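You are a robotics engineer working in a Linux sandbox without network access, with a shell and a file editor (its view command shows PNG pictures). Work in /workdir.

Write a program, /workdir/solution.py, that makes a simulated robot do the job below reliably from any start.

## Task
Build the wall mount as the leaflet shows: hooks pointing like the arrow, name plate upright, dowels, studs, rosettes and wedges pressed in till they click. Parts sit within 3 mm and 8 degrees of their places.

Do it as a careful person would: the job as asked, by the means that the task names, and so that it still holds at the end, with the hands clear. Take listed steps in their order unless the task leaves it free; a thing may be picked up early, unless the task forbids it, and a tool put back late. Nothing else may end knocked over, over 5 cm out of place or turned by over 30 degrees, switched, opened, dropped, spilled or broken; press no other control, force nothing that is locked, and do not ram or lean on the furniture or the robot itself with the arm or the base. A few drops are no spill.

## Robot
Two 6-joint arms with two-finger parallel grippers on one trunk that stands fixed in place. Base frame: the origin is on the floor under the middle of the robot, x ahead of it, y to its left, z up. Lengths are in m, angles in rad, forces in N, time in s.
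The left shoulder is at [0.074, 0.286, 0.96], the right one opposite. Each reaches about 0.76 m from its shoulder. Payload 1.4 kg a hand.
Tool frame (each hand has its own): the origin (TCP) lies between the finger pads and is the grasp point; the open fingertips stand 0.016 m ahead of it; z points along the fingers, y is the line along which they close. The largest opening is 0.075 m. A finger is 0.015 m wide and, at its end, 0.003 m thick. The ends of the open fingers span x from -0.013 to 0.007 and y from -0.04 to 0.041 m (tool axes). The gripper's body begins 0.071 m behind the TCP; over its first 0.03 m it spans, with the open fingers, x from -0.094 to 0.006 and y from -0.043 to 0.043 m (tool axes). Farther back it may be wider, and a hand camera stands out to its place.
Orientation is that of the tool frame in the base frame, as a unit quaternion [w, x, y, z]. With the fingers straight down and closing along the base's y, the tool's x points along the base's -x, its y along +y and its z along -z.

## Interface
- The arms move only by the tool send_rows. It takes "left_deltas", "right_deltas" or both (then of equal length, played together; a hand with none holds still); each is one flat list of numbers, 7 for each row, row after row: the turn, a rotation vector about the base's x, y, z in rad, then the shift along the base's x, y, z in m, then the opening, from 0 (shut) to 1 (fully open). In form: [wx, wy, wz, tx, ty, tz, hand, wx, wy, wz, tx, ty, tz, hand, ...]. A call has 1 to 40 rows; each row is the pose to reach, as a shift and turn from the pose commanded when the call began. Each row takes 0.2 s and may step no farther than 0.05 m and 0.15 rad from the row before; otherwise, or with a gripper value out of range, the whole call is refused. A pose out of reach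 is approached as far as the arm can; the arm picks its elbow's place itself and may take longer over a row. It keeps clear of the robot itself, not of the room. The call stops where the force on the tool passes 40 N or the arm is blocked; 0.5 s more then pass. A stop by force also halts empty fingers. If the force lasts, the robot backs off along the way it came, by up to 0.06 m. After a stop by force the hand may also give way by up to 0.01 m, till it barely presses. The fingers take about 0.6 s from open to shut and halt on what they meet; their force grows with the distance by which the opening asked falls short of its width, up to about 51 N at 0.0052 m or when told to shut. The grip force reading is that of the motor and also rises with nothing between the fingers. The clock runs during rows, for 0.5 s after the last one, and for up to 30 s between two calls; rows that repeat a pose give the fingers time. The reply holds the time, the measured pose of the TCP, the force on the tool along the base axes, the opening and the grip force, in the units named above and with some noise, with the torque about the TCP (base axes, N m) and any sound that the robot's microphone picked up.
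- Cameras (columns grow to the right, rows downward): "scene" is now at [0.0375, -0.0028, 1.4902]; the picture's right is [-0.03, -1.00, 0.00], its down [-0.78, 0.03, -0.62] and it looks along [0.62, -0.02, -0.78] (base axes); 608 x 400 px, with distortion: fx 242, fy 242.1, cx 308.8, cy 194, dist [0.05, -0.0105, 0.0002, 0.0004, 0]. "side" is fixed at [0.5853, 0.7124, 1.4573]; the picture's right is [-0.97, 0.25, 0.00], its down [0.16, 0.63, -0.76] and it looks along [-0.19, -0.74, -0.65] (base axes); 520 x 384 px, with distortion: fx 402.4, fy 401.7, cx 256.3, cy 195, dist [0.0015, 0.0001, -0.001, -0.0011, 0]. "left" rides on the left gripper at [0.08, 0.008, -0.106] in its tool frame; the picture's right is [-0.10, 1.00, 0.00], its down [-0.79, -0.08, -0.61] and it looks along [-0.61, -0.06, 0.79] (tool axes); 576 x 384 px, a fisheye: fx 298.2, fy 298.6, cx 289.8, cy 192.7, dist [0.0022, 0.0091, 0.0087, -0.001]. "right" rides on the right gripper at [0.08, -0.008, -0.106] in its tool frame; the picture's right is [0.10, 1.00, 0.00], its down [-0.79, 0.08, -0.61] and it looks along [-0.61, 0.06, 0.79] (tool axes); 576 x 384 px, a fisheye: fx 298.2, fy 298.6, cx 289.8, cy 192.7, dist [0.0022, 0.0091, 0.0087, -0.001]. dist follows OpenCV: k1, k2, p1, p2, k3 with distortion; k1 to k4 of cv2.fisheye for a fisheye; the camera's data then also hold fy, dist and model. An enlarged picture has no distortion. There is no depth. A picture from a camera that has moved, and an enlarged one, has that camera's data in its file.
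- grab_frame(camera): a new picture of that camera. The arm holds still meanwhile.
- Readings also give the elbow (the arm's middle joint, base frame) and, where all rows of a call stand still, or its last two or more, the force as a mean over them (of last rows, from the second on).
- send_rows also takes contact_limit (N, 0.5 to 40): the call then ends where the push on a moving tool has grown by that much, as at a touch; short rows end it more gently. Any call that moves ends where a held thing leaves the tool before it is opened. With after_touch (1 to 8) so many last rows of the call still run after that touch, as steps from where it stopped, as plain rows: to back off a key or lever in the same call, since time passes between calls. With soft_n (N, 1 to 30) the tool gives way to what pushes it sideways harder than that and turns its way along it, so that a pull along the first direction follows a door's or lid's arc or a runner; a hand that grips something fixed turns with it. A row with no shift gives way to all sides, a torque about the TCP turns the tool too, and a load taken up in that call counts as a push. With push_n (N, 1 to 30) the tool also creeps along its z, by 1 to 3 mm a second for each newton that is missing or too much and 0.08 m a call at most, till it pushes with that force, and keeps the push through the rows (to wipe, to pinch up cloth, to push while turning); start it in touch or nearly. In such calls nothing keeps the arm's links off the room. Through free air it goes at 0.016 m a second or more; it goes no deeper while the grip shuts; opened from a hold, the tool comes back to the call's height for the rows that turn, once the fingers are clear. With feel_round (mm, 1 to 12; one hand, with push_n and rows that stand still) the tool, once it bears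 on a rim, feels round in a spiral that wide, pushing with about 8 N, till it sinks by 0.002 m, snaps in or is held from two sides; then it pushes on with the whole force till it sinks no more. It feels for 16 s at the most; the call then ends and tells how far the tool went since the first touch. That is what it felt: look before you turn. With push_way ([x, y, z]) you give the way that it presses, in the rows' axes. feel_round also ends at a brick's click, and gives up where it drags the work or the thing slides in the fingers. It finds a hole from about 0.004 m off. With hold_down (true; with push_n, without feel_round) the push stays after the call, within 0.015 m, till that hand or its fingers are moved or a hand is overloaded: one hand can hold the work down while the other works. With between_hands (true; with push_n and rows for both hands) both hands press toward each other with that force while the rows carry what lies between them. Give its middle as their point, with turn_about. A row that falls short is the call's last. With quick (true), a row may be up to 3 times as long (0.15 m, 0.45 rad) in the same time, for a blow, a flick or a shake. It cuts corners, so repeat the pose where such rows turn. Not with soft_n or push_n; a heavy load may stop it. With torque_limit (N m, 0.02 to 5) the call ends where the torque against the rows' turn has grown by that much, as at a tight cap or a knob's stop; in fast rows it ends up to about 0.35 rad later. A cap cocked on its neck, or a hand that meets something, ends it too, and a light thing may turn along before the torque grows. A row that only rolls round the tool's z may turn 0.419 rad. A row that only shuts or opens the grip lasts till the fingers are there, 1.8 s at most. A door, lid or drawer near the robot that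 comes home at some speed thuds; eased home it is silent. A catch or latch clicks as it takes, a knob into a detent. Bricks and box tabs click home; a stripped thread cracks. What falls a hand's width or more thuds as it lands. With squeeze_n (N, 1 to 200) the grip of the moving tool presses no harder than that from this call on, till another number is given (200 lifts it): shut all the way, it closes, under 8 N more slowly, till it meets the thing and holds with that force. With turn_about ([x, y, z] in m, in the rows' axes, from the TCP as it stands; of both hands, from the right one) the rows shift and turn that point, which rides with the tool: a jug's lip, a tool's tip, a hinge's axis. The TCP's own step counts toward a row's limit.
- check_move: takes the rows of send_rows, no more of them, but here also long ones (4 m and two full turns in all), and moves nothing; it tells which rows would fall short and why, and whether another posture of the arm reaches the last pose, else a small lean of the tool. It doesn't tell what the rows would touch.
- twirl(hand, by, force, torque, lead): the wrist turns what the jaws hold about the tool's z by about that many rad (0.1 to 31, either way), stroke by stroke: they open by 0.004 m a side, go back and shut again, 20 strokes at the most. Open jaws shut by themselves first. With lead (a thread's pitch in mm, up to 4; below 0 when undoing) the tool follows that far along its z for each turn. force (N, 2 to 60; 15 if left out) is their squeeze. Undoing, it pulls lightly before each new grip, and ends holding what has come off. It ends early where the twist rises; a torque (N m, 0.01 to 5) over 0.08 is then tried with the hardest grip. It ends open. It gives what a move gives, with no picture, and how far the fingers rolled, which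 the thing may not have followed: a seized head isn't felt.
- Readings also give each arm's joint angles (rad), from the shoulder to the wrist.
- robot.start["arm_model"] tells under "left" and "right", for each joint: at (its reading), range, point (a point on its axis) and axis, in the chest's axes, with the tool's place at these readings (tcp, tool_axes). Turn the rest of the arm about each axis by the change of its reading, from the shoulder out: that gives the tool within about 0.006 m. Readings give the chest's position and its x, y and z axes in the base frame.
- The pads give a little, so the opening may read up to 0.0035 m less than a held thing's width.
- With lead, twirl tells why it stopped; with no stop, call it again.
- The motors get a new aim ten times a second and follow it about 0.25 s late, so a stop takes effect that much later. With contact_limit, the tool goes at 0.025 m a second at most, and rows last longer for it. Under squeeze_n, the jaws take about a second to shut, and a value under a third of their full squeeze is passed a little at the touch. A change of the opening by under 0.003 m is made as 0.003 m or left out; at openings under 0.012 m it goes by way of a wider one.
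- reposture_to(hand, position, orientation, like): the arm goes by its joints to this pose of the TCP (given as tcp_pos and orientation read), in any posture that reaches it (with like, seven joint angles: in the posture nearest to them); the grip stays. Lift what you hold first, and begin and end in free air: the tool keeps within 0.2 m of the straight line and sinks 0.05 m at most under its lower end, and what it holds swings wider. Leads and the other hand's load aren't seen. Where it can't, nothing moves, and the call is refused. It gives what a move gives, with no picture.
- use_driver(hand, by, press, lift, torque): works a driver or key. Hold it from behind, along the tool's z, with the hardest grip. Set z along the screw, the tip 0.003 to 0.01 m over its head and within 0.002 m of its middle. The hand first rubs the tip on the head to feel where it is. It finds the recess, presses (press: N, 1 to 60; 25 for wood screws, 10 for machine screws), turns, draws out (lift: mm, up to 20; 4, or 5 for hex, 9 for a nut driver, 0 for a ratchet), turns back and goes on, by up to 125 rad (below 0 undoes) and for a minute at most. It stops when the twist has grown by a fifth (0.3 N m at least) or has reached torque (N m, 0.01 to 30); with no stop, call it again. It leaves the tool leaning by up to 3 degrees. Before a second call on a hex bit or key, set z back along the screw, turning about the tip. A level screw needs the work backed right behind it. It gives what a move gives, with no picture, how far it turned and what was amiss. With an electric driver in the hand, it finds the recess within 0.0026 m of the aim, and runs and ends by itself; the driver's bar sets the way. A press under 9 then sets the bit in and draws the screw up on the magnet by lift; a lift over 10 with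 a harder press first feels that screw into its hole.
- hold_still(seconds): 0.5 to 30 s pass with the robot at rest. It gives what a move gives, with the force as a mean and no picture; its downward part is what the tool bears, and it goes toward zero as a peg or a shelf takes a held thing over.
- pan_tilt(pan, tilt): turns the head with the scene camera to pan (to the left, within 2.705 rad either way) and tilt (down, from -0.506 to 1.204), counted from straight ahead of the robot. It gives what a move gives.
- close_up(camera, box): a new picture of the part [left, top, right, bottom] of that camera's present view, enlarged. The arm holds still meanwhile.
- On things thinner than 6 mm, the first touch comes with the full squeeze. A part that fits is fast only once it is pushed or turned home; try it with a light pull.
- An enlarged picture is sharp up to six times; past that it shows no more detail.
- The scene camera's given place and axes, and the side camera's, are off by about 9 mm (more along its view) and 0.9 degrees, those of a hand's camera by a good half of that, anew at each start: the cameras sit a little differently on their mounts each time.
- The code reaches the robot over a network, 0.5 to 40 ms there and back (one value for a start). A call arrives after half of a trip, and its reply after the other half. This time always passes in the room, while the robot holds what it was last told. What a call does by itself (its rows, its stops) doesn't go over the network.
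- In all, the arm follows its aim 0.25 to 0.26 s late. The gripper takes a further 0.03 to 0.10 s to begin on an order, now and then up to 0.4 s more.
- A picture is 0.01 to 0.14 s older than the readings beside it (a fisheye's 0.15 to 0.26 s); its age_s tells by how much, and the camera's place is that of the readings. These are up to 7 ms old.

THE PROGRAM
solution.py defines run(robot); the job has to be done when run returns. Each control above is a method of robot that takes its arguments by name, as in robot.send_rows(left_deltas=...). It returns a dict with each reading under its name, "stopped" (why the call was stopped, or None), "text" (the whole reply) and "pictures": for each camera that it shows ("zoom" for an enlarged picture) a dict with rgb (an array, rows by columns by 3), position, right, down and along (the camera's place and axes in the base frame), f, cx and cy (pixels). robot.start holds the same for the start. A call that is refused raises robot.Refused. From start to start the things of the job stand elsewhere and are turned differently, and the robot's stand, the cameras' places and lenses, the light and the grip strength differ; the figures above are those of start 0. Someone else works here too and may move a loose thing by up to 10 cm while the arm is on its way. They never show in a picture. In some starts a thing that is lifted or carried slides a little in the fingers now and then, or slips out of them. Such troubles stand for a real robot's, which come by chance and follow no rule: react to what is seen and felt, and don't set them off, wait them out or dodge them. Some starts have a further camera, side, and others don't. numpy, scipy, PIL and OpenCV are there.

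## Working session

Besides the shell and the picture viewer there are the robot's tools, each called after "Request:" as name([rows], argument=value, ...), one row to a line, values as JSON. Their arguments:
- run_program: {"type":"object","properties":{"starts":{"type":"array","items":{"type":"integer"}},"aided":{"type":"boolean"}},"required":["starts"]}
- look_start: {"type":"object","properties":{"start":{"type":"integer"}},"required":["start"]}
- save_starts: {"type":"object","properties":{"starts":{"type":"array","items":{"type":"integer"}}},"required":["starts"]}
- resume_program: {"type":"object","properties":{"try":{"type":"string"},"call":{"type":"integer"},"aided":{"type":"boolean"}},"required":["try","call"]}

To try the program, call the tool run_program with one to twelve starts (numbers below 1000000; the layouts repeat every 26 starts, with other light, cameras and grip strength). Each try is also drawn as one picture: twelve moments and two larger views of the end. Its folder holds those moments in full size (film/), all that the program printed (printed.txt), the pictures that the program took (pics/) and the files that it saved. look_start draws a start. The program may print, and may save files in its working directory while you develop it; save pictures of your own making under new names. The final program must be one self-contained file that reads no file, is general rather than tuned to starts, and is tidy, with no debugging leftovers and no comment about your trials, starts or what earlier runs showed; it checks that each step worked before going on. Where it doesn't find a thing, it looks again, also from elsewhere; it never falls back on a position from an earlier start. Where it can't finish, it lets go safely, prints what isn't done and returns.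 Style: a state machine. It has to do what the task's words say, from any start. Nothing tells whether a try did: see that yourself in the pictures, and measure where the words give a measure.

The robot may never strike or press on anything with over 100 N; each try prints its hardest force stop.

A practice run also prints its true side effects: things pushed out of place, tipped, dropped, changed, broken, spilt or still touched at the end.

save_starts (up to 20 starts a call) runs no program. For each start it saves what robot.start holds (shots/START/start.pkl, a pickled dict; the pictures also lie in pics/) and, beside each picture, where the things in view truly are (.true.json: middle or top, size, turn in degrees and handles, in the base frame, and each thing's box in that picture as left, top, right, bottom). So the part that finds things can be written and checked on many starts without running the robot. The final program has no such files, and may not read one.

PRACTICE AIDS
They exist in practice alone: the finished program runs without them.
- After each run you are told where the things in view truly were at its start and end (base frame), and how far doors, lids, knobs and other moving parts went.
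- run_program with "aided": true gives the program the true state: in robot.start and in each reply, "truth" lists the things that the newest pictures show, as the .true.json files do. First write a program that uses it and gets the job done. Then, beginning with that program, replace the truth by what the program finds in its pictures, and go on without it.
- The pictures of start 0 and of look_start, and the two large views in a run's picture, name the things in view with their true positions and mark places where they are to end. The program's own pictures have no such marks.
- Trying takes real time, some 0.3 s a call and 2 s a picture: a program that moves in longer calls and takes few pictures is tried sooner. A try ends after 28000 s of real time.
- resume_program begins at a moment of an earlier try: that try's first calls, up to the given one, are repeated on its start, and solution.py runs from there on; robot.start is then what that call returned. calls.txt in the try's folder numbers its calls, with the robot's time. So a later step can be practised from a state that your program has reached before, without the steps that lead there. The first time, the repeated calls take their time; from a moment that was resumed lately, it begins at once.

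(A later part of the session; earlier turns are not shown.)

```bash
cd /workdir; sed -n 520,545p src/70_job.py; cat src/65_bench.py src/62_holding.py
```

```text
            return State.SURVEY
        self.transfer = self.transfer._replace(width=self.held_width())
        if self.tries["recover"] < 3:
            return self.choose_release([])
        self.set_down()
        part.pose, part.seen_closely = self.transfer.source.pose, False
        return State.SURVEY

    def finish(self):
        """Tells what is left undone, and takes the hands away."""
        parts = self.bench.parts if self.bench else []
        left = Counter(place.kind.name for place in PLACES if not any(p.place is place and p.home for p in parts))
        inspect(self)  # dev
        print("Not done: " + ", ".join(f"{count} x {name}" for name, count in left.items()) if left else "Done.")
        if self.held is not None:
            self.set_down()
        if self.bench:
            self.take(None)
        return None


def run(robot):
    Job(robot).run()
# ---------------------------------------------------------------- the things on the table

class Bench:
    """What is known about the table and the parts on it."""
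    FINDING_ORDER = (BATTEN, HOOK, PLATE, WEDGE, ROSETTE, STUD, DOWEL)

    def __init__(self, base, leaflet, parts=None):
        self.leaflet = [(LEAFLET, leaflet)]
        self.ground = BARE_TRAY.plus(self.leaflet)
        self.ground.fill(apply(base, box_corners((-0.2, 0.172), (-0.44, 0.44), [0])), 0.125)
        self.ground.fill(box_corners((-1, 1), (-1, WALL), [0]), 1)
        self.parts, self.failures, self.doubts = parts or [], [], []
        self.latest, self.calm, self.count_when_calm = None, None, 0

    def things(self, without=None):
        return shapes_of(part for part in self.parts if part is not without)

    def relief(self, without=None):
        return self.ground.plus(self.things(without))

    def surroundings(self, without=None):
        return Surroundings(self.relief(without), self.failures)

    def loose(self, kind=None):
        return [part for part in self.parts if part.place is None and kind in (None, part.kind)]

    def missing(self, kind):
        return kind.count - sum(part.kind is kind for part in self.parts)

    def doubted(self, kind):
        return sum(part.kind is kind for part in self.doubts)

    def open_places(self):
        """The empty places of the first step that has any."""
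        taken = [part.place for part in self.parts]
        return next(filter(None, ([place for place in stage if place not in taken] for stage in STAGES)), [])

    def place_taken_by(self, part):
        """The empty place in which a loose part stands already, or None."""
        return next((place for place in self.open_places() if place.kind is part.kind and place.takes(part.pose)), None)

    def take_stock(self, view, covers=(), hints=()):
        """Checks the loose parts against a view straight down, and looks for those that are missing.

        A view without covers is the head camera's, and is compared with the calm one. Without hints, what is
        missing is put down where it is likeliest, as a doubtful part.
        """
        finder = Finder(view, [part for part in self.parts if part.place], [*self.leaflet, *covers], self.doubts,
                        None if covers else self.calm, self.open_places())
        for part in sorted(self.loose(), key=lambda part: np.linalg.norm(part.middle - view.eye)):
            merit = finder.confirm(part)
            unchanged = not covers and part.seen_closely and finder.unchanged(part)
            if merit is None or merit > 0.3 or unchanged or covers and part.seen_closely:
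                finder.accept(part)
            if merit is None or merit < 0.5: log("confirm", part.kind.name, part.middle / MM, merit, unchanged)  # dev
        self.parts = finder.parts
        known = len(self.parts)
        for sure in (True,) if hints else (True, False):
            for kind in filter(self.missing, self.FINDING_ORDER):
                least = 0.45 if sure else min(0.1 + 0.05 * self.doubted(kind), 0.4)
                finder.find(kind, self.missing(kind), least, hints)
        for part in self.parts[known:]:
            part.doubtful = bool(part.merit < 0.5 or self.calm is not None and not covers or self.place_taken_by(part))
        if not covers:
            self.latest = finder.evidence.light
        for part in self.parts[known:]: log("found", part.kind.name, part.merit, (part.middle / MM).round(1), part.pose[:3, 2].round(2), yaw_of(part.pose) / DEG)  # dev
        if len(self.parts) != known or known < 19: snap("stock", view, self.things(), 1)  # dev

    def settle(self):
        """Takes the head camera's latest view as the calm one, unless parts have gone missing."""
        if len(self.parts) >= self.count_when_calm:
            self.calm, self.count_when_calm = self.latest, len(self.parts)

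    def guides_of(self, place):
        """The parts through and along which a part goes into this place."""
        placed = sorted((part for part in self.parts if part.place), key=lambda part: apart(part.pose, place.pose)[0])
        return [next(part for part in placed if part.kind is kind) for kind in place.guides]

    def play_at(self, place):
        """The shift and turn by which a place goes along with its guide."""
        if not place.guides:
            return np.zeros(6)
        guide = self.guides_of(place)[0]
        step = difference(guide.pose @ inverse(guide.place.pose) @ place.pose, place.pose)
        step *= (1, 1, 0, 0, 0, 1)
        return np.clip(0.3 * step, -0.4 * MM, 0.4 * MM) if place.kind is STUD else step

    def next_transfer(self, places, arms):
        """The best next move of a part toward these places; None if there is none. Strays on the board go first."""
        kind = places[0].kind
        strays = [part for part in self.loose() if TRAY.solids[1].covers(part.skin, 3 * MM)]
        for part in strays:
            transfer = plan_transfer(part, places if part.kind is kind else [], arms, self.surroundings(part), 4)
            if transfer:
                return transfer
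        best = None
        for most, enough in ((1, 2.3), (4, 3.9)):
            for part in self.loose(kind):
                transfer = plan_transfer(part, places, arms, self.surroundings(part), most)
                if transfer and (best is None or transfer.cost < best.cost):
                    best = transfer
                if best and best.cost < enough:
                    return best
            if best and best.cost < 3.9:
                break
        return best
# ---------------------------------------------------------------- parts seen from near

# The reaches of a fit to a close-up, from round to round.
FINE = (2 * MM, 1 * MM, 0.5 * MM, 0.35 * MM)


def likely_moves_of(part):
    """How far a part that stands by itself is likely to be from where it was seen."""
    if part.place:
        return likely_moves(1 * MM, 2 * MM, 2 * DEG, 2 * DEG)
    level = any(abs(part.pose[2, :3] @ rest.pose[2, :3]) > 0.995 for rest in part.kind.rests[:2])
    spins = is_round(part.kind) and abs(part.pose[2, 2]) > 0.97
    return likely_moves(2 * MM, (0.3 if level else 1.5) * MM, (1 if level else 4) * DEG, 1e-4 if spins else 5 * DEG)


def rival_poses(part):
    """Other poses in which a part may be that doesn't show well where it was seen, each with a toll on its support."""
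    T, place = part.pose, part.place
    if place and place.clicks:
        return [(0.03, shifted(place.pose, EZ * up)) for up in np.arange(0, place.travel, 3 * MM)]
    near, far = drum(0, 0, 4 * MM, [0])[::4], drum(0, 0, 9 * MM, [0])[::2]
    rivals = [(0.05, shifted(T, by)) for by in (*near, *far)]
    rivals += [(0.05, nudged(T, np.r_[0, 0, 0, 0, 0, turn * DEG], part.middle)) for turn in (-7, 7)]
    if place:
        return [(-0.1, place.pose)] + rivals * (part.kind is not HOOK)
    return rivals + [(0.15 if part.seen_closely else 0.06, shifted(U, by))
                     for U in turned_over(part.kind, T) for by in (0, *near)]


def fit_at_rest(part, close, others, earlier):
    """The edges' support and the pose of a part that stands by itself, by a close-up and by earlier views."""
    kind, moves = part.kind, likely_moves_of(part)

    def fit(views, T, freedom, reaches, toll):
        T, weights = fit_pose(views, kind.shape, T, freedom, others, reaches)
        return Guess(weights.sum() / (len(weights) + 3) - toll, T)

    def finish(T, toll):
        T = fit([*earlier, close], T, moves, FINE[1:3], toll).pose
        return fit([close], T, moves * 0.1, FINE[2:3], toll)

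    best = finish(fit([close], part.pose, moves, (5 * MM, 2 * MM), 0).pose, 0)
    if best.score < 0.7 or not part.seen_closely:
        rough = [(fit([close], T, moves, (3 * MM, 1.5 * MM), toll), toll) for toll, T in rival_poses(part)]
        rough.sort(key=lambda entry: -entry[0].score)
        best = best_first([best] + [finish(guess.pose, toll) for guess, toll in rough[:4]])[0]
    if kind is PLATE and abs(best.pose[2, 2]) > 0.7 and not earlier:
        T, clear = read_label(close, best.pose)
        log("label", clear, apart(T, best.pose)[1])  # dev
        best = Guess(best.score, T) if clear > 0.08 else best
    return best


def pinched(held, grip):
    """Where a part that lies between open fingers at held comes to lie when they shut on it in about that grip."""
    pad = pose(EZ * 0.01)
    return nudged(inverse(grip), difference(held @ grip @ pad, pad) * (1, 0, 1, 0, 1, 0), pad[:3, 3])


def keeps_still(view, earlier, shape, T, fingers):
    """Whether the grain of a held part shows just where it did in an earlier picture of the hand's camera."""
    scale = view.scale_at(T[:3, 3]) * MM
    inside = cv2.erode(painted(view, *fingers, painted(view, shape, T), 0), None, iterations=int(scale) + 1) > 0
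    pixels = np.stack(np.meshgrid(*map(np.arange, view.size)), -1)
    grains = []
    for light in (view.light, sample(earlier.light, (pixels - view.middle) / view.focal * earlier.focal + earlier.middle)):
        smooth = cv2.GaussianBlur(np.log(light.sum(2) + 0.02), (0, 0), max(scale * 0.7, 1), sigmaY=max(scale / 4, 0.8))
        bends = cv2.Sobel(smooth, cv2.CV_32F, 0, 2)
        grains.append(bends / np.sqrt(cv2.GaussianBlur(bends * bends, (0, 0), scale * 2) + 1e-12) * inside)
    here, *aside = ((grains[0] * np.roll(grains[1], int(by * scale), 0)).sum() / (inside.sum() + 200)
                    for by in (0, *np.outer((0.6, 1, 1.5, 2, 2.5, 3), (1, -1)).ravel()))
    return here > max(max(aside) + 0.04, 0.14)


def fit_in_fingers(view, shape, T, tool, others, slides, margin):
    """The edges' support and the pose of a held part that was last at T. If it seems to have made one of the slides
    down the pads, or a turn between them, that has to fit better by the margin and by a toll."""
    x, y, z = tool[:3, :3].T
    across, none = unit(np.cross(y, apply(T, shape.middle) - view.eye)), np.zeros(3)
    moves = np.array([(*across * 1.2 * MM, *none), (*np.cross(y, across) * 0.35 * MM, *none), (*y * 0.7 * MM, *none),
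                      (*none, *y * 0.8 * DEG), (*none, *x * 2 * DEG), (*none, *z * 1 * DEG)])

    def telling(line):
        """How much each point tells of a move between the pads."""
        return 1 - 0.6 * (line.out @ y) ** 2

    def fit(start, reaches):
        U, _ = fit_pose([view], shape, start, moves, others, reaches, 0.05 * MM + shape.rounding * 0.3)
        line = outline(view, shape, U, others)
        if len(line.points) < 8:
            return Guess(0.0, start)
        match = EdgeMatch(view, line, max(2.0, 0.8 * MM * view.scale_at(U[:3, 3])))
        weights = match.nearest(np.zeros(len(line.points)), 0.4)[1]
        return Guess(0.3 + telling(line) @ (weights - 0.3) / max(telling(line).sum(), total), U)

    total = telling(outline(view, shape, T, others)).sum()
    near = fit(T, FINE)
    if near.score > (0.7 if slides else 0.42):
        return near
    down, pad = unit(y * y[2] - EZ), apply(tool, EZ * 0.01)
    rough = []
    for slide, angle in itertools.product((0, *slides), (0, 4, -4, 9, -9, 15, -15)):
        if slide * angle == 0 or near.score < 0.4:
            toll = margin + 0.012 * abs(slide) + (0.15 if angle else 0.03)
            score, U = fit(nudged(T, np.r_[down * slide * MM, y * angle * DEG], pad), FINE[:2])
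            rough.append((score - toll, toll, U))
    finer = [(toll, fit(U, FINE[2:])) for _, toll, U in sorted(rough, key=lambda entry: -entry[0])[:4]]
    log("  slid?", slides[:1], short(difference(near.pose, T)), near.score, *[(short(difference(g.pose, T)), round(float(g.score - t), 2)) for t, g in finer[:1]])  # dev
    return max([(0, near), *finer], key=lambda entry: entry[1].score - entry[0])[1]


def fits_mouth(kind, miss, slack):
    """Whether a part that is off by this shift and turn will go into its place."""
    x, y, _, roll, pitch, yaw = np.abs(miss) / slack
    if is_round(kind):
        return np.hypot(x, y) < 0.72 * MM and max(roll, pitch) < 1.5 * DEG
    along, across, length = {HOOK: (1.5, 0.4, 12), BATTEN: (0.9, 1.0, 79), PLATE: (0.7, 0.7, 31), WEDGE: (0.7, 1.0, 0)}[kind]
    return x < along * MM and y + length * MM * yaw < across * MM and max(roll, pitch) < 1.5 * DEG
```

```bash
cd /workdir; cat src/60_rig.py src/50_arms.py
```

```text
# ---------------------------------------------------------------- the robot's controls

class Trouble(Exception):
    """A step did not go as planned; the message tells what was seen or felt."""


class Rig:
    """Moves the arms and takes pictures, in the work frame."""

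    def __init__(self, robot):
        self.robot = robot
        self.arms = [Arm(hand) for hand in HANDS]
        self.reply = robot.start
        self.head = None
        self.clicked = False
        for arm in self.arms:
            if "left_tcp_pos" not in robot.start: continue  # dev
            arm.take_readings(robot.start)
            arm.commanded = arm.read

    def call(self, control, **arguments):
        self.reply = getattr(self.robot, control)(**arguments)
        for arm in self.arms:
            if arm.hand + "_tcp_pos" in self.reply:
                arm.take_readings(self.reply)
        sounds = " ".join(line for line in self.reply["text"].splitlines() if line.startswith("heard"))
        self.clicked |= "snap" in sounds or "click" in sounds
        trace(control, arguments, self)  # dev
        return self.reply

    def send(self, arm, poses, opening=None, **options):
        """Runs through commanded poses of the base frame, one a row. Returns why it stopped, or None."""
        arm.opening = arm.opening if opening is None else opening
        if inject(self, arm, poses): return "the held thing left the tool"  # dev
        for first in range(0, len(poses), 40):
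            batch = np.array(poses[first:first + 40])
            steps = difference(batch, arm.commanded)
            rows = np.c_[steps[:, 3:], steps[:, :3], np.full(len(steps), arm.opening)]
            stopped = self.call("send_rows", **{arm.hand + "_deltas": rows.ravel().tolist()}, **options)["stopped"]
            arm.commanded = arm.read if stopped else batch[-1]
            log("     lag", short(difference(batch[-1], arm.read)))  # dev
            if stopped:
                return stopped
        return None

    def follow(self, arm, path, stride=0.04, rest=0, wait=0, **options):
        """Runs through a list of joint readings, in rows of about that length, with still rows before and after."""
        poses, last = [arm.commanded] * wait, arm.linkage.joints(arm.commanded)
        for q in path:
            fine = arm.linkage.chain(np.linspace(last, q, 9))[2]
            far, turn = apart(fine[1:], fine[:-1])
            count = int(np.ceil(8 * max(far.max() / stride, turn.max() / min(stride * 5, 0.14), 1e-3)))
            poses += list(arm.linkage.chain(np.linspace(last, q, count + 1)[1:])[2])
            last = q
        return self.send(arm, poses + poses[-1:] * rest, **options)

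    def glide(self, arm, *poses, stride=0.01, rest=2, **options):
        """Moves the tool through these poses in straight lines. Returns why it stopped, or None."""
        path = [q for A, B in zip((arm.aim, *poses), poses) for q in arm.straight(A, B, stride)]
        return self.follow(arm, path, rest=rest, **options)

    def creep(self, arm, goal, back=None, **options):
        """Eases the tool in to a goal, after backing off from it by that shift. The joints then lag much alike each time.

        Their friction may be taken for a touch, so a stop counts only if it comes again.
        """
        goal = nudged(goal, arm.lag)
        starts = [arm.aim] if back is None else [shifted(goal, back)] * 2
        far = apart(starts[0], goal)[0]
        steps = [between(goal, starts[0], left / far) for left in np.array([8, 5.5, 3.5, 2, 1, 0.4]) * MM if left < far]
        return (self.glide(arm, *starts[1:], *starts[1:], *steps, goal, **options)
                and self.glide(arm, goal, stride=2 * MM, **options))

    def bear(self, arm, goal, force, stroke=np.zeros(3)):
        """Takes the tool to a goal, presses straight down there with that force through a stroke, and eases off again."""
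        goal = nudged(goal, arm.lag)
        path, along = arm.straight(arm.aim, goal, 2 * MM), arm.straight(goal, shifted(goal, stroke), 3 * MM)
        rising, falling = ((0.2, 0.4, 0.6, 0.75, 0.9, 1), (1, 0.6, 0.2, 0)) if force > 8 else ((0.5, 1), (0,))
        path += [arm.bearing(path[-1], force * share) for share in rising] + [arm.bearing(q, force) for q in along]
        path += [arm.bearing(along[-1], force * share) for share in falling]
        self.follow(arm, path, rest=2, contact_limit=min(force + 14, 36))

    def travel(self, arm, goal, relief, gap=None, load=None, room=0.015, leaving=()):
        """Moves the tool through the leaving poses, then over the relief to the goal; load lists what it holds.

        The fingers go to the gap once they are above everything.
        """
        cloud = np.vstack([hand_points(arm.gap), *([] if gap is None else [hand_points(gap)]), *([] if load is None else [load])])
        arm.commanded = between(arm.commanded, arm.read, 0.3 if apart(arm.commanded, arm.read)[0] < 4 * MM else 1)
        relief = relief.grown(8)
        poses = [arm.aim, *leaving]
        for height in np.arange(0.03, 0.32, 0.01):
            ends = arm.raised(poses[-1], height), arm.raised(goal, height)
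            tools = arm.pose_at(np.linspace(*arm.joints_for(np.array(ends)), 50))
            if min(relief.clearance(points).min() for points in (apply(tools, cloud), wrist_points(tools))) > room:
                break
        up = [q for A, B in zip(poses, poses[1:]) for q in arm.straight(A, B, 0.01)]
        up += arm.straight(poses[-1], ends[0], 0.02) + [arm.joints_for(ends[0])]
        arm.offset = arm.lag = np.zeros(6)
        onward = [arm.joints_for(ends[1])] * 2 + arm.straight(ends[1], goal, 0.02)
        if gap is None:
            stopped = self.follow(arm, up + onward, rest=2)
        else:
            stopped = self.follow(arm, up) if ends[0][2, 3] > poses[0][2, 3] else None
            stopped = stopped or self.follow(arm, onward, rest=2, wait=3, opening=min(gap / FULL_GAP, 1.0))
        if stopped or apart(arm.tool, goal)[0] > 0.012:
            raise Trouble(f"the {arm.hand} hand did not get through: {stopped or 'it fell short'}")
        if gap is not None and arm.gap > gap + 4 * MM:
            raise Trouble(f"the {arm.hand} hand's fingers do not shut")

    def park(self, arm, relief_of):
        if np.abs(arm.q - arm.parked).max() > 0.05:
            self.travel(arm, arm.pose_at(arm.parked), relief_of(), room=0.03)

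    def set_gap(self, arm, gap, **options):
        self.send(arm, [arm.commanded] * 2, opening=min(gap / FULL_GAP, 1.0), **options)

    def picture(self, camera, box=None):
        if box is None:
            return View(self.call("grab_frame", camera=camera)["pictures"][camera])
        return View(self.call("close_up", camera=camera, box=[int(v) for v in box])["pictures"]["zoom"])

    def close_up(self, camera, wide, points, least):
        """An enlarged picture of these points of a wide one, no smaller than so many of its pixels."""
        pixels = wide.project(points)
        low, high = pixels.min(0), pixels.max(0)
        half = np.minimum(np.maximum((high - low) / 2, least / 2), wide.size / 2)
        middle = np.clip((low + high) / 2, half, wide.size - half)
        view = self.picture(camera, np.r_[middle - half, middle + half])
        view.pose = wide.pose
        return view

    def look_closely(self, arm, wide, part):
        """A close-up of a part from where the hand's camera took this wide picture; that one itself for a long part."""
        shape = part.kind.shape
        if shape.size > 0.1:
            return wide
        view = self.close_up(arm.hand, wide, apply(part.pose, shape.middle + (shape.corners - shape.middle) * 1.5), 64)
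        view.faint = 0.07
        return view

    def find_tray(self):
        """Sets the work frame by the head camera. Returns whether the tray was found."""
        wide = self.picture("scene")
        wide.pose = inverse(flat_pose(0.52, 0, 0.751)) @ wide.told
        likeness, seen = tray_likeness(wide), wide.pose
        tries = [flat_pose(x, y, 0, yaw) @ seen for x in np.arange(-0.2, 0.2, 0.02)
                 for y in np.arange(-0.24, 0.25, 0.02) for yaw in np.arange(-3, 4) * 5 * DEG]
        wide.pose = max(tries, key=likeness)
        likeness, seen = tray_likeness(wide), wide.pose
        step, _ = search(lambda x: likeness(nudged(seen, x, np.zeros(3))), np.repeat([0.012, 0.02], 3))
        wide.pose = nudged(seen, step, np.zeros(3))
        locate_camera([wide], TRAY, reaches=(4, 2))
        views = [self.close_up("scene", wide, box_corners(MAT[:2], y, [0]), 60) for y in ((-0.42, 0), (0, 0.42))]
        _, weights = locate_camera(views, TRAY, reaches=(8, 4, 2))
        base = views[0].pose @ inverse(views[0].told)
        wide.pose = base @ wide.told
        self.head = wide
        origin = inverse(base)[:3, 3]
        for arm in self.arms:
            arm.base = inverse(flat_pose(*origin, -yaw_of(base)))
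        log("tray", origin, yaw_of(base) / DEG, weights.mean())  # dev
        return weights.mean() > 0.4

    def find_fingers(self, arm):
        """Measures how the hand's camera sits, if the fingers show well enough."""
        views, gaps = [self.picture(arm.hand)], [arm.gap]
        for gap in (0.055, 0.03):
            self.set_gap(arm, gap)
            views.append(self.picture(arm.hand, (190, 125, 390, 258)))
            gaps.append(arm.gap)
        self.set_gap(arm, FULL_GAP)
        for view in views:
            view.pose = inverse(arm.read) @ view.told
        arm.mount, support = find_mount(views, gaps)
        log("mount", arm.hand, difference(arm.mount, inverse(arm.read) @ views[0].told) * 1000, support)  # dev
        arm.mount_known = support > 0.45

    def overview(self):
        """A view straight down on the table, joined from enlarged pictures of the head camera; None without the tray."""
        boxes = [box_corners((-0.24, 0.2), (y - 0.165, y + 0.165), [0]) for y in (-0.39, -0.13, 0.13, 0.39)]
        views = [self.close_up("scene", self.head, box, 60) for box in boxes]
        wide = self.picture("scene")
        if not self.follow_tray(views):
            return None
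        for view in [wide] + views:
            view.pose = self.head.pose
        return mosaic([wide] + views, (-0.26, 0.3), (-0.62, 0.62))

    def follow_tray(self, views):
        """Lets the work frame go along with the tray if it has slid. Returns whether these views show the tray."""
        T, weights = fit_pose(views, TRAY, np.eye(4), likely_moves(5 * MM, 1e-6, 1e-6, 1 * DEG), (), (8 * MM, 4 * MM, 2 * MM))
        far, turn = apart(T, np.eye(4))
        log("tray at", short(difference(T, np.eye(4))), weights.mean())  # dev
        if far + 0.3 * turn > 1.5 * MM and weights.mean() > 0.4:
            self.head.pose = inverse(T) @ self.head.pose
            for arm in self.arms:
                arm.base = inverse(T) @ arm.base
        return weights.mean() > 0.3

    def look(self, arm, things=(), held=(), pressing=False):
        """A picture of the hand's camera, placed by the tray in it, or by the readings where the tray doesn't show.

        Things and held list (shape, pose) pairs that may hide the tray, the latter in the tool frame.
        """
        view = self.picture(arm.hand)
        expected = arm.tool @ arm.mount
        carried = [(gripper_shape(round(arm.gap / MM)), np.eye(4)), *held]
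        known = arm.calibrated
        for rough in (False, True) if known else (True,):
            view.pose = expected
            if rough:
                likeness = tray_likeness(view, [(s, arm.tool @ T) for s, T in carried])
                spread = np.repeat([0.004, 0.015] if known else [0.012, 0.05], 3)
                view.pose = nudged(expected, search(lambda x: likeness(nudged(expected, x)), spread)[0])
            others = [*things, *((s, view.pose @ inverse(arm.mount) @ T) for s, T in carried)]
            information, weights = locate_camera([view], TRAY, others, (8, 4, 2.5), *((0.003, 0.015) if known else ()))
            seen = view.pose @ inverse(arm.mount)
            log("look", arm.hand, rough, len(weights), weights.mean(), short(difference(seen, arm.tool)))  # dev
            if len(weights) > 80 and weights.mean() > 0.45 and (not known or apart(seen, arm.tool)[0] < 0.012):
                if not pressing:
                    if np.trace(np.linalg.inv(information + np.eye(6))[:3, :3]) < (0.7 * MM) ** 2:
                        arm.learn(seen)
                    arm.offset = difference(seen, arm.pose_at(arm.q))
                return view
            if len(weights) <= 80:
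                break
        view.pose = expected
        return view
# ---------------------------------------------------------------- arms

LOWEST = np.array([-2.583, -1.536, 0.45, -1.536, 0.035, -2.059])
HIGHEST = np.array([3.019, 2.059, 3.054, 1.536, 3.107, 2.059])
SQUARE = np.array([0, 0, np.pi / 2, np.pi / 2, np.pi / 2, 0])
FULL_GAP = 0.075
# How far each joint gives, motor and gears together, for each newton metre.
GIVE = np.array([0.136, 0.176, 0.26, 0.45, 0.9, 0.136]) * DEG
MOST_LAG = np.repeat([6 * MM, 1.5 * DEG], 3)


def turns_about(axis, angles):
    cross = np.cross(np.eye(3), axis)
    angles = np.asarray(angles)[..., None, None]
    return np.eye(3) + np.sin(angles) * cross + (1 - np.cos(angles)) * (cross @ cross)


class Linkage:
    """The drawn geometry of one arm, in the base frame. Poses and joint angles may come in stacks."""

    def __init__(self, side):
        self.side = side
        self.axes = np.array([-EZ * side, EY, EY, EY, EX * side, EZ * side])
        self.points = np.array([(x, 0.3 * side, z) for x, z in (
            (0.06, 0.96), (0.08, 0.96), (0.08, 1.224), (0.325, 1.284), (0.325, 1.21), (0.325, 1.21))])
        self.tool = tool_pose((0.281, 0.3 * side, 1.0437))

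    def chain(self, q):
        """The joints' axes and places, and the tool's pose."""
        T = np.broadcast_to(np.eye(4), q.shape[:-1] + (4, 4))
        axes, points = [], []
        for k, (axis, point) in enumerate(zip(self.axes, self.points)):
            axes.append(T[..., :3, :3] @ axis)
            points.append(T[..., :3, :3] @ point + T[..., :3, 3])
            R = turns_about(axis, q[..., k] - SQUARE[k])
            T = T @ pose(point - R @ point, R)
        return np.stack(axes, -2), np.stack(points, -2), T @ self.tool

    def joints(self, T):
        """The joint angles for a tool pose; the elbow comes out straight where the pose is too far."""
        x, z = T[..., :3, 0], T[..., :3, 2]
        wrist = T[..., :3, :] @ WRIST - self.points[0]
        outward = unit(wrist * (1, 1, 0))
        pitch = np.arctan2((z * outward).sum(-1), -z[..., 2])
        far = (wrist * outward).sum(-1) - 0.02 - 0.074 * np.sin(pitch)
        high = wrist[..., 2] + 0.074 * np.cos(pitch)
        upper, lower = 0.264, np.hypot(0.245, 0.06)
        bend = np.arccos(np.clip((far ** 2 + high ** 2 - upper ** 2 - lower ** 2) / (2 * upper * lower), -1, 1))
        shoulder = np.pi / 2 - np.arctan2(high, far) - np.arctan2(lower * np.sin(bend), upper + lower * np.cos(bend))
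        elbow = bend + np.arctan2(0.06, 0.245)
        back = -np.cos(pitch)[..., None] * outward - np.sin(pitch)[..., None] * EZ
        swing = np.arcsin(np.clip((z * np.cross(EZ, outward)).sum(-1), -1, 1))
        roll = np.arctan2((x * np.cross(z, back)).sum(-1), (x * back).sum(-1))
        return np.stack([-self.side * np.arctan2(outward[..., 1], outward[..., 0]), shoulder, elbow,
                         np.pi - pitch - shoulder - elbow, np.pi / 2 + self.side * swing, -self.side * roll], -1)

    def loads(self, q):
        """The torques with which the arm's weight bears on its joints."""
        axes, points, tool = self.chain(q)
        weights = [(1, 1.3, points[..., 1:3, :].mean(-2)), (2, 1.0, points[..., 2:4, :].mean(-2)),
                   (3, 0.5, points[..., 3, :]), (4, 0.4, points[..., 4, :]),
                   (5, 0.7, tool[..., :3, :] @ np.array([-0.044, 0, -0.1, 1]))]
        return sum((np.cross(centre[..., None, :] - points, -9.8 * mass * EZ) * axes).sum(-1) * (np.arange(6) <= link)
                   for link, mass, centre in weights)


class Arm:
    """One arm, with what its camera has shown about the errors of its readings.

    The errors are the joints' zeros, the joints' give under load, and a shift and turn of the arm's foot.
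    """
    USUAL = np.r_[np.zeros(6), (0, 0.04, 0.05, 0.25, 0.8, 0), np.zeros(3), (0, -1, 0)] * DEG
    SPREAD = np.r_[np.array([1, 1, 1, 2.5, 2, 2.5, 0.001, 0.02, 0.04, 0.12, 0.25, 0.001]) * DEG, np.full(3, 0.012),
                   np.array([0.2, 0.4, 0.3]) * DEG]

    def __init__(self, hand):
        self.hand = hand
        self.side = 1 if hand == "left" else -1
        self.linkage = Linkage(self.side)
        self.errors = self.USUAL.copy()
        self.base = np.eye(4)
        self.mount, self.mount_known = np.eye(4), False
        self.sightings = []
        self.offset = self.lag = np.zeros(6)
        self.opening = 1.0
        self.commanded = self.read = self.q = self.gap = None

    def take_readings(self, reply):
        w, *vector = reply[self.hand + "_orientation"]
        self.read = pose(reply[self.hand + "_tcp_pos"], Rotation.from_quat([*vector, w]).as_matrix())
        self.q = self.linkage.joints(self.read)
        self.gap = reply[self.hand + "_finger_gap"]

    def pose_at(self, q, errors=None):
        """Where the tool is in the work frame when the joints read q."""
        errors = self.errors if errors is None else errors
        true = q + errors[:6] + errors[6:12] * self.linkage.loads(q)
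        return nudged(self.base, errors[12:], self.shoulder) @ self.linkage.chain(true)[2]

    @property
    def tool(self):
        """Where the tool is now, with the offset that the last look has shown."""
        return nudged(self.pose_at(self.q), self.offset)

    @property
    def aim(self):
        """Where the tool would be if the joints had reached their command."""
        return nudged(self.pose_at(self.linkage.joints(self.commanded)), self.offset)

    @property
    def calibrated(self):
        return len(self.sightings) >= 5

    @property
    def shoulder(self):
        return apply(self.base, self.linkage.points[0])

    @property
    def parked(self):
        """The readings at which the arm leaves the table to the other arm and to the head camera."""
        return self.linkage.joints(tool_pose((0.2, 0.43 * self.side, 1.04), 0.5 * self.side, 0.25))

    def straight(self, A, B, stride):
        """The readings along a straight line of the tool."""
        far, turn = apart(A, B)
        shares = np.linspace(0, 1, int(max(far / stride, turn / 0.1)) + 2)[1:]
        return list(self.joints_for(np.array([nudged(between(A, B, share), -self.offset) for share in shares])))

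    def raised(self, T, height):
        """T raised to a height, and moved to or from the shoulder as far as it takes to stay in reach."""
        return T if T[2, 3] >= height else self.within_reach(shifted(T, EZ * (height - T[2, 3])))

    def within_reach(self, T):
        inward = unit((self.shoulder - T[:3, 3]) * (1, 1, 0))
        poses = shifted(T, np.outer(np.outer(np.arange(60) * 5 * MM, (1, -1)), inward))
        return poses[(self.margin(poses) > 0.05).argmax()]

    def unloaded(self, T):
        """The readings at which the tool would be at T if the joints didn't give."""
        return self.linkage.joints(inverse(nudged(self.base, self.errors[12:], self.shoulder)) @ T) - self.errors[:6]

    def joints_for(self, T):
        """The readings at which the tool is at T."""
        q = self.unloaded(T)
        return q - self.errors[6:12] * self.linkage.loads(q)

    def bearing(self, q, force):
        """The command with which the tool stays where the readings q put it, while it presses down with that force."""
        axes, points, tool = self.linkage.chain(q)
        torques = -force * np.cross(axes, apply(tool, EZ * TIP) - points)[:, 2]
        return q + torques * GIVE

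    def margin(self, T):
        """The angle that is left to the nearest joint limit or to the wall with the tool at T; below zero out of reach."""
        q = self.unloaded(T)
        return np.minimum(np.minimum(q - LOWEST, HIGHEST - q).min(-1), (T[..., 1, :] @ WRIST - WALL - 0.09) * 4)

    def make_up(self, goal, share):
        """Lets the next moves make up for that share of how far the tool has missed this goal."""
        self.lag = np.clip(difference(self.aim, between(goal, self.tool, share)), -MOST_LAG, MOST_LAG)

    def run_up(self, goal, relief, cloud):
        """A shift up and aside from a goal that keeps a cloud of the tool's points clear of the relief, and from which
        each of the big joints has some way to go, so that none of them sticks."""
        shifts = np.vstack([drum(0, 0, 5 * MM, [8 * MM]), EZ * 8 * MM])
        turns = np.abs(self.joints_for(shifted(goal, shifts)) - self.joints_for(goal))[:, :3].min(1)
        return shifts[(turns + 10 * np.minimum(relief.clearance(apply(shifted(goal, shifts), cloud)) - 3 * MM, 0)).argmax()]

    def learn(self, tool):
        """Takes in that the tool has just been seen at this pose."""
        self.sightings.append((self.q, inverse(self.base) @ tool))
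        q, seen = map(np.array, zip(*self.sightings[:10], *self.sightings[10:][-70:]))
        noise = np.repeat([0.7 * MM, 0.15 * DEG], 3)

        def misfit(x):
            off = difference(self.base @ seen, self.pose_at(q, self.USUAL + x * self.SPREAD)) / noise
            return np.r_[(off / (1 + (off / 3) ** 2) ** 0.25).ravel(), x]

        start = (self.errors - self.USUAL) / self.SPREAD
        self.errors = self.USUAL + least_squares(misfit, start, max_nfev=8).x * self.SPREAD
```

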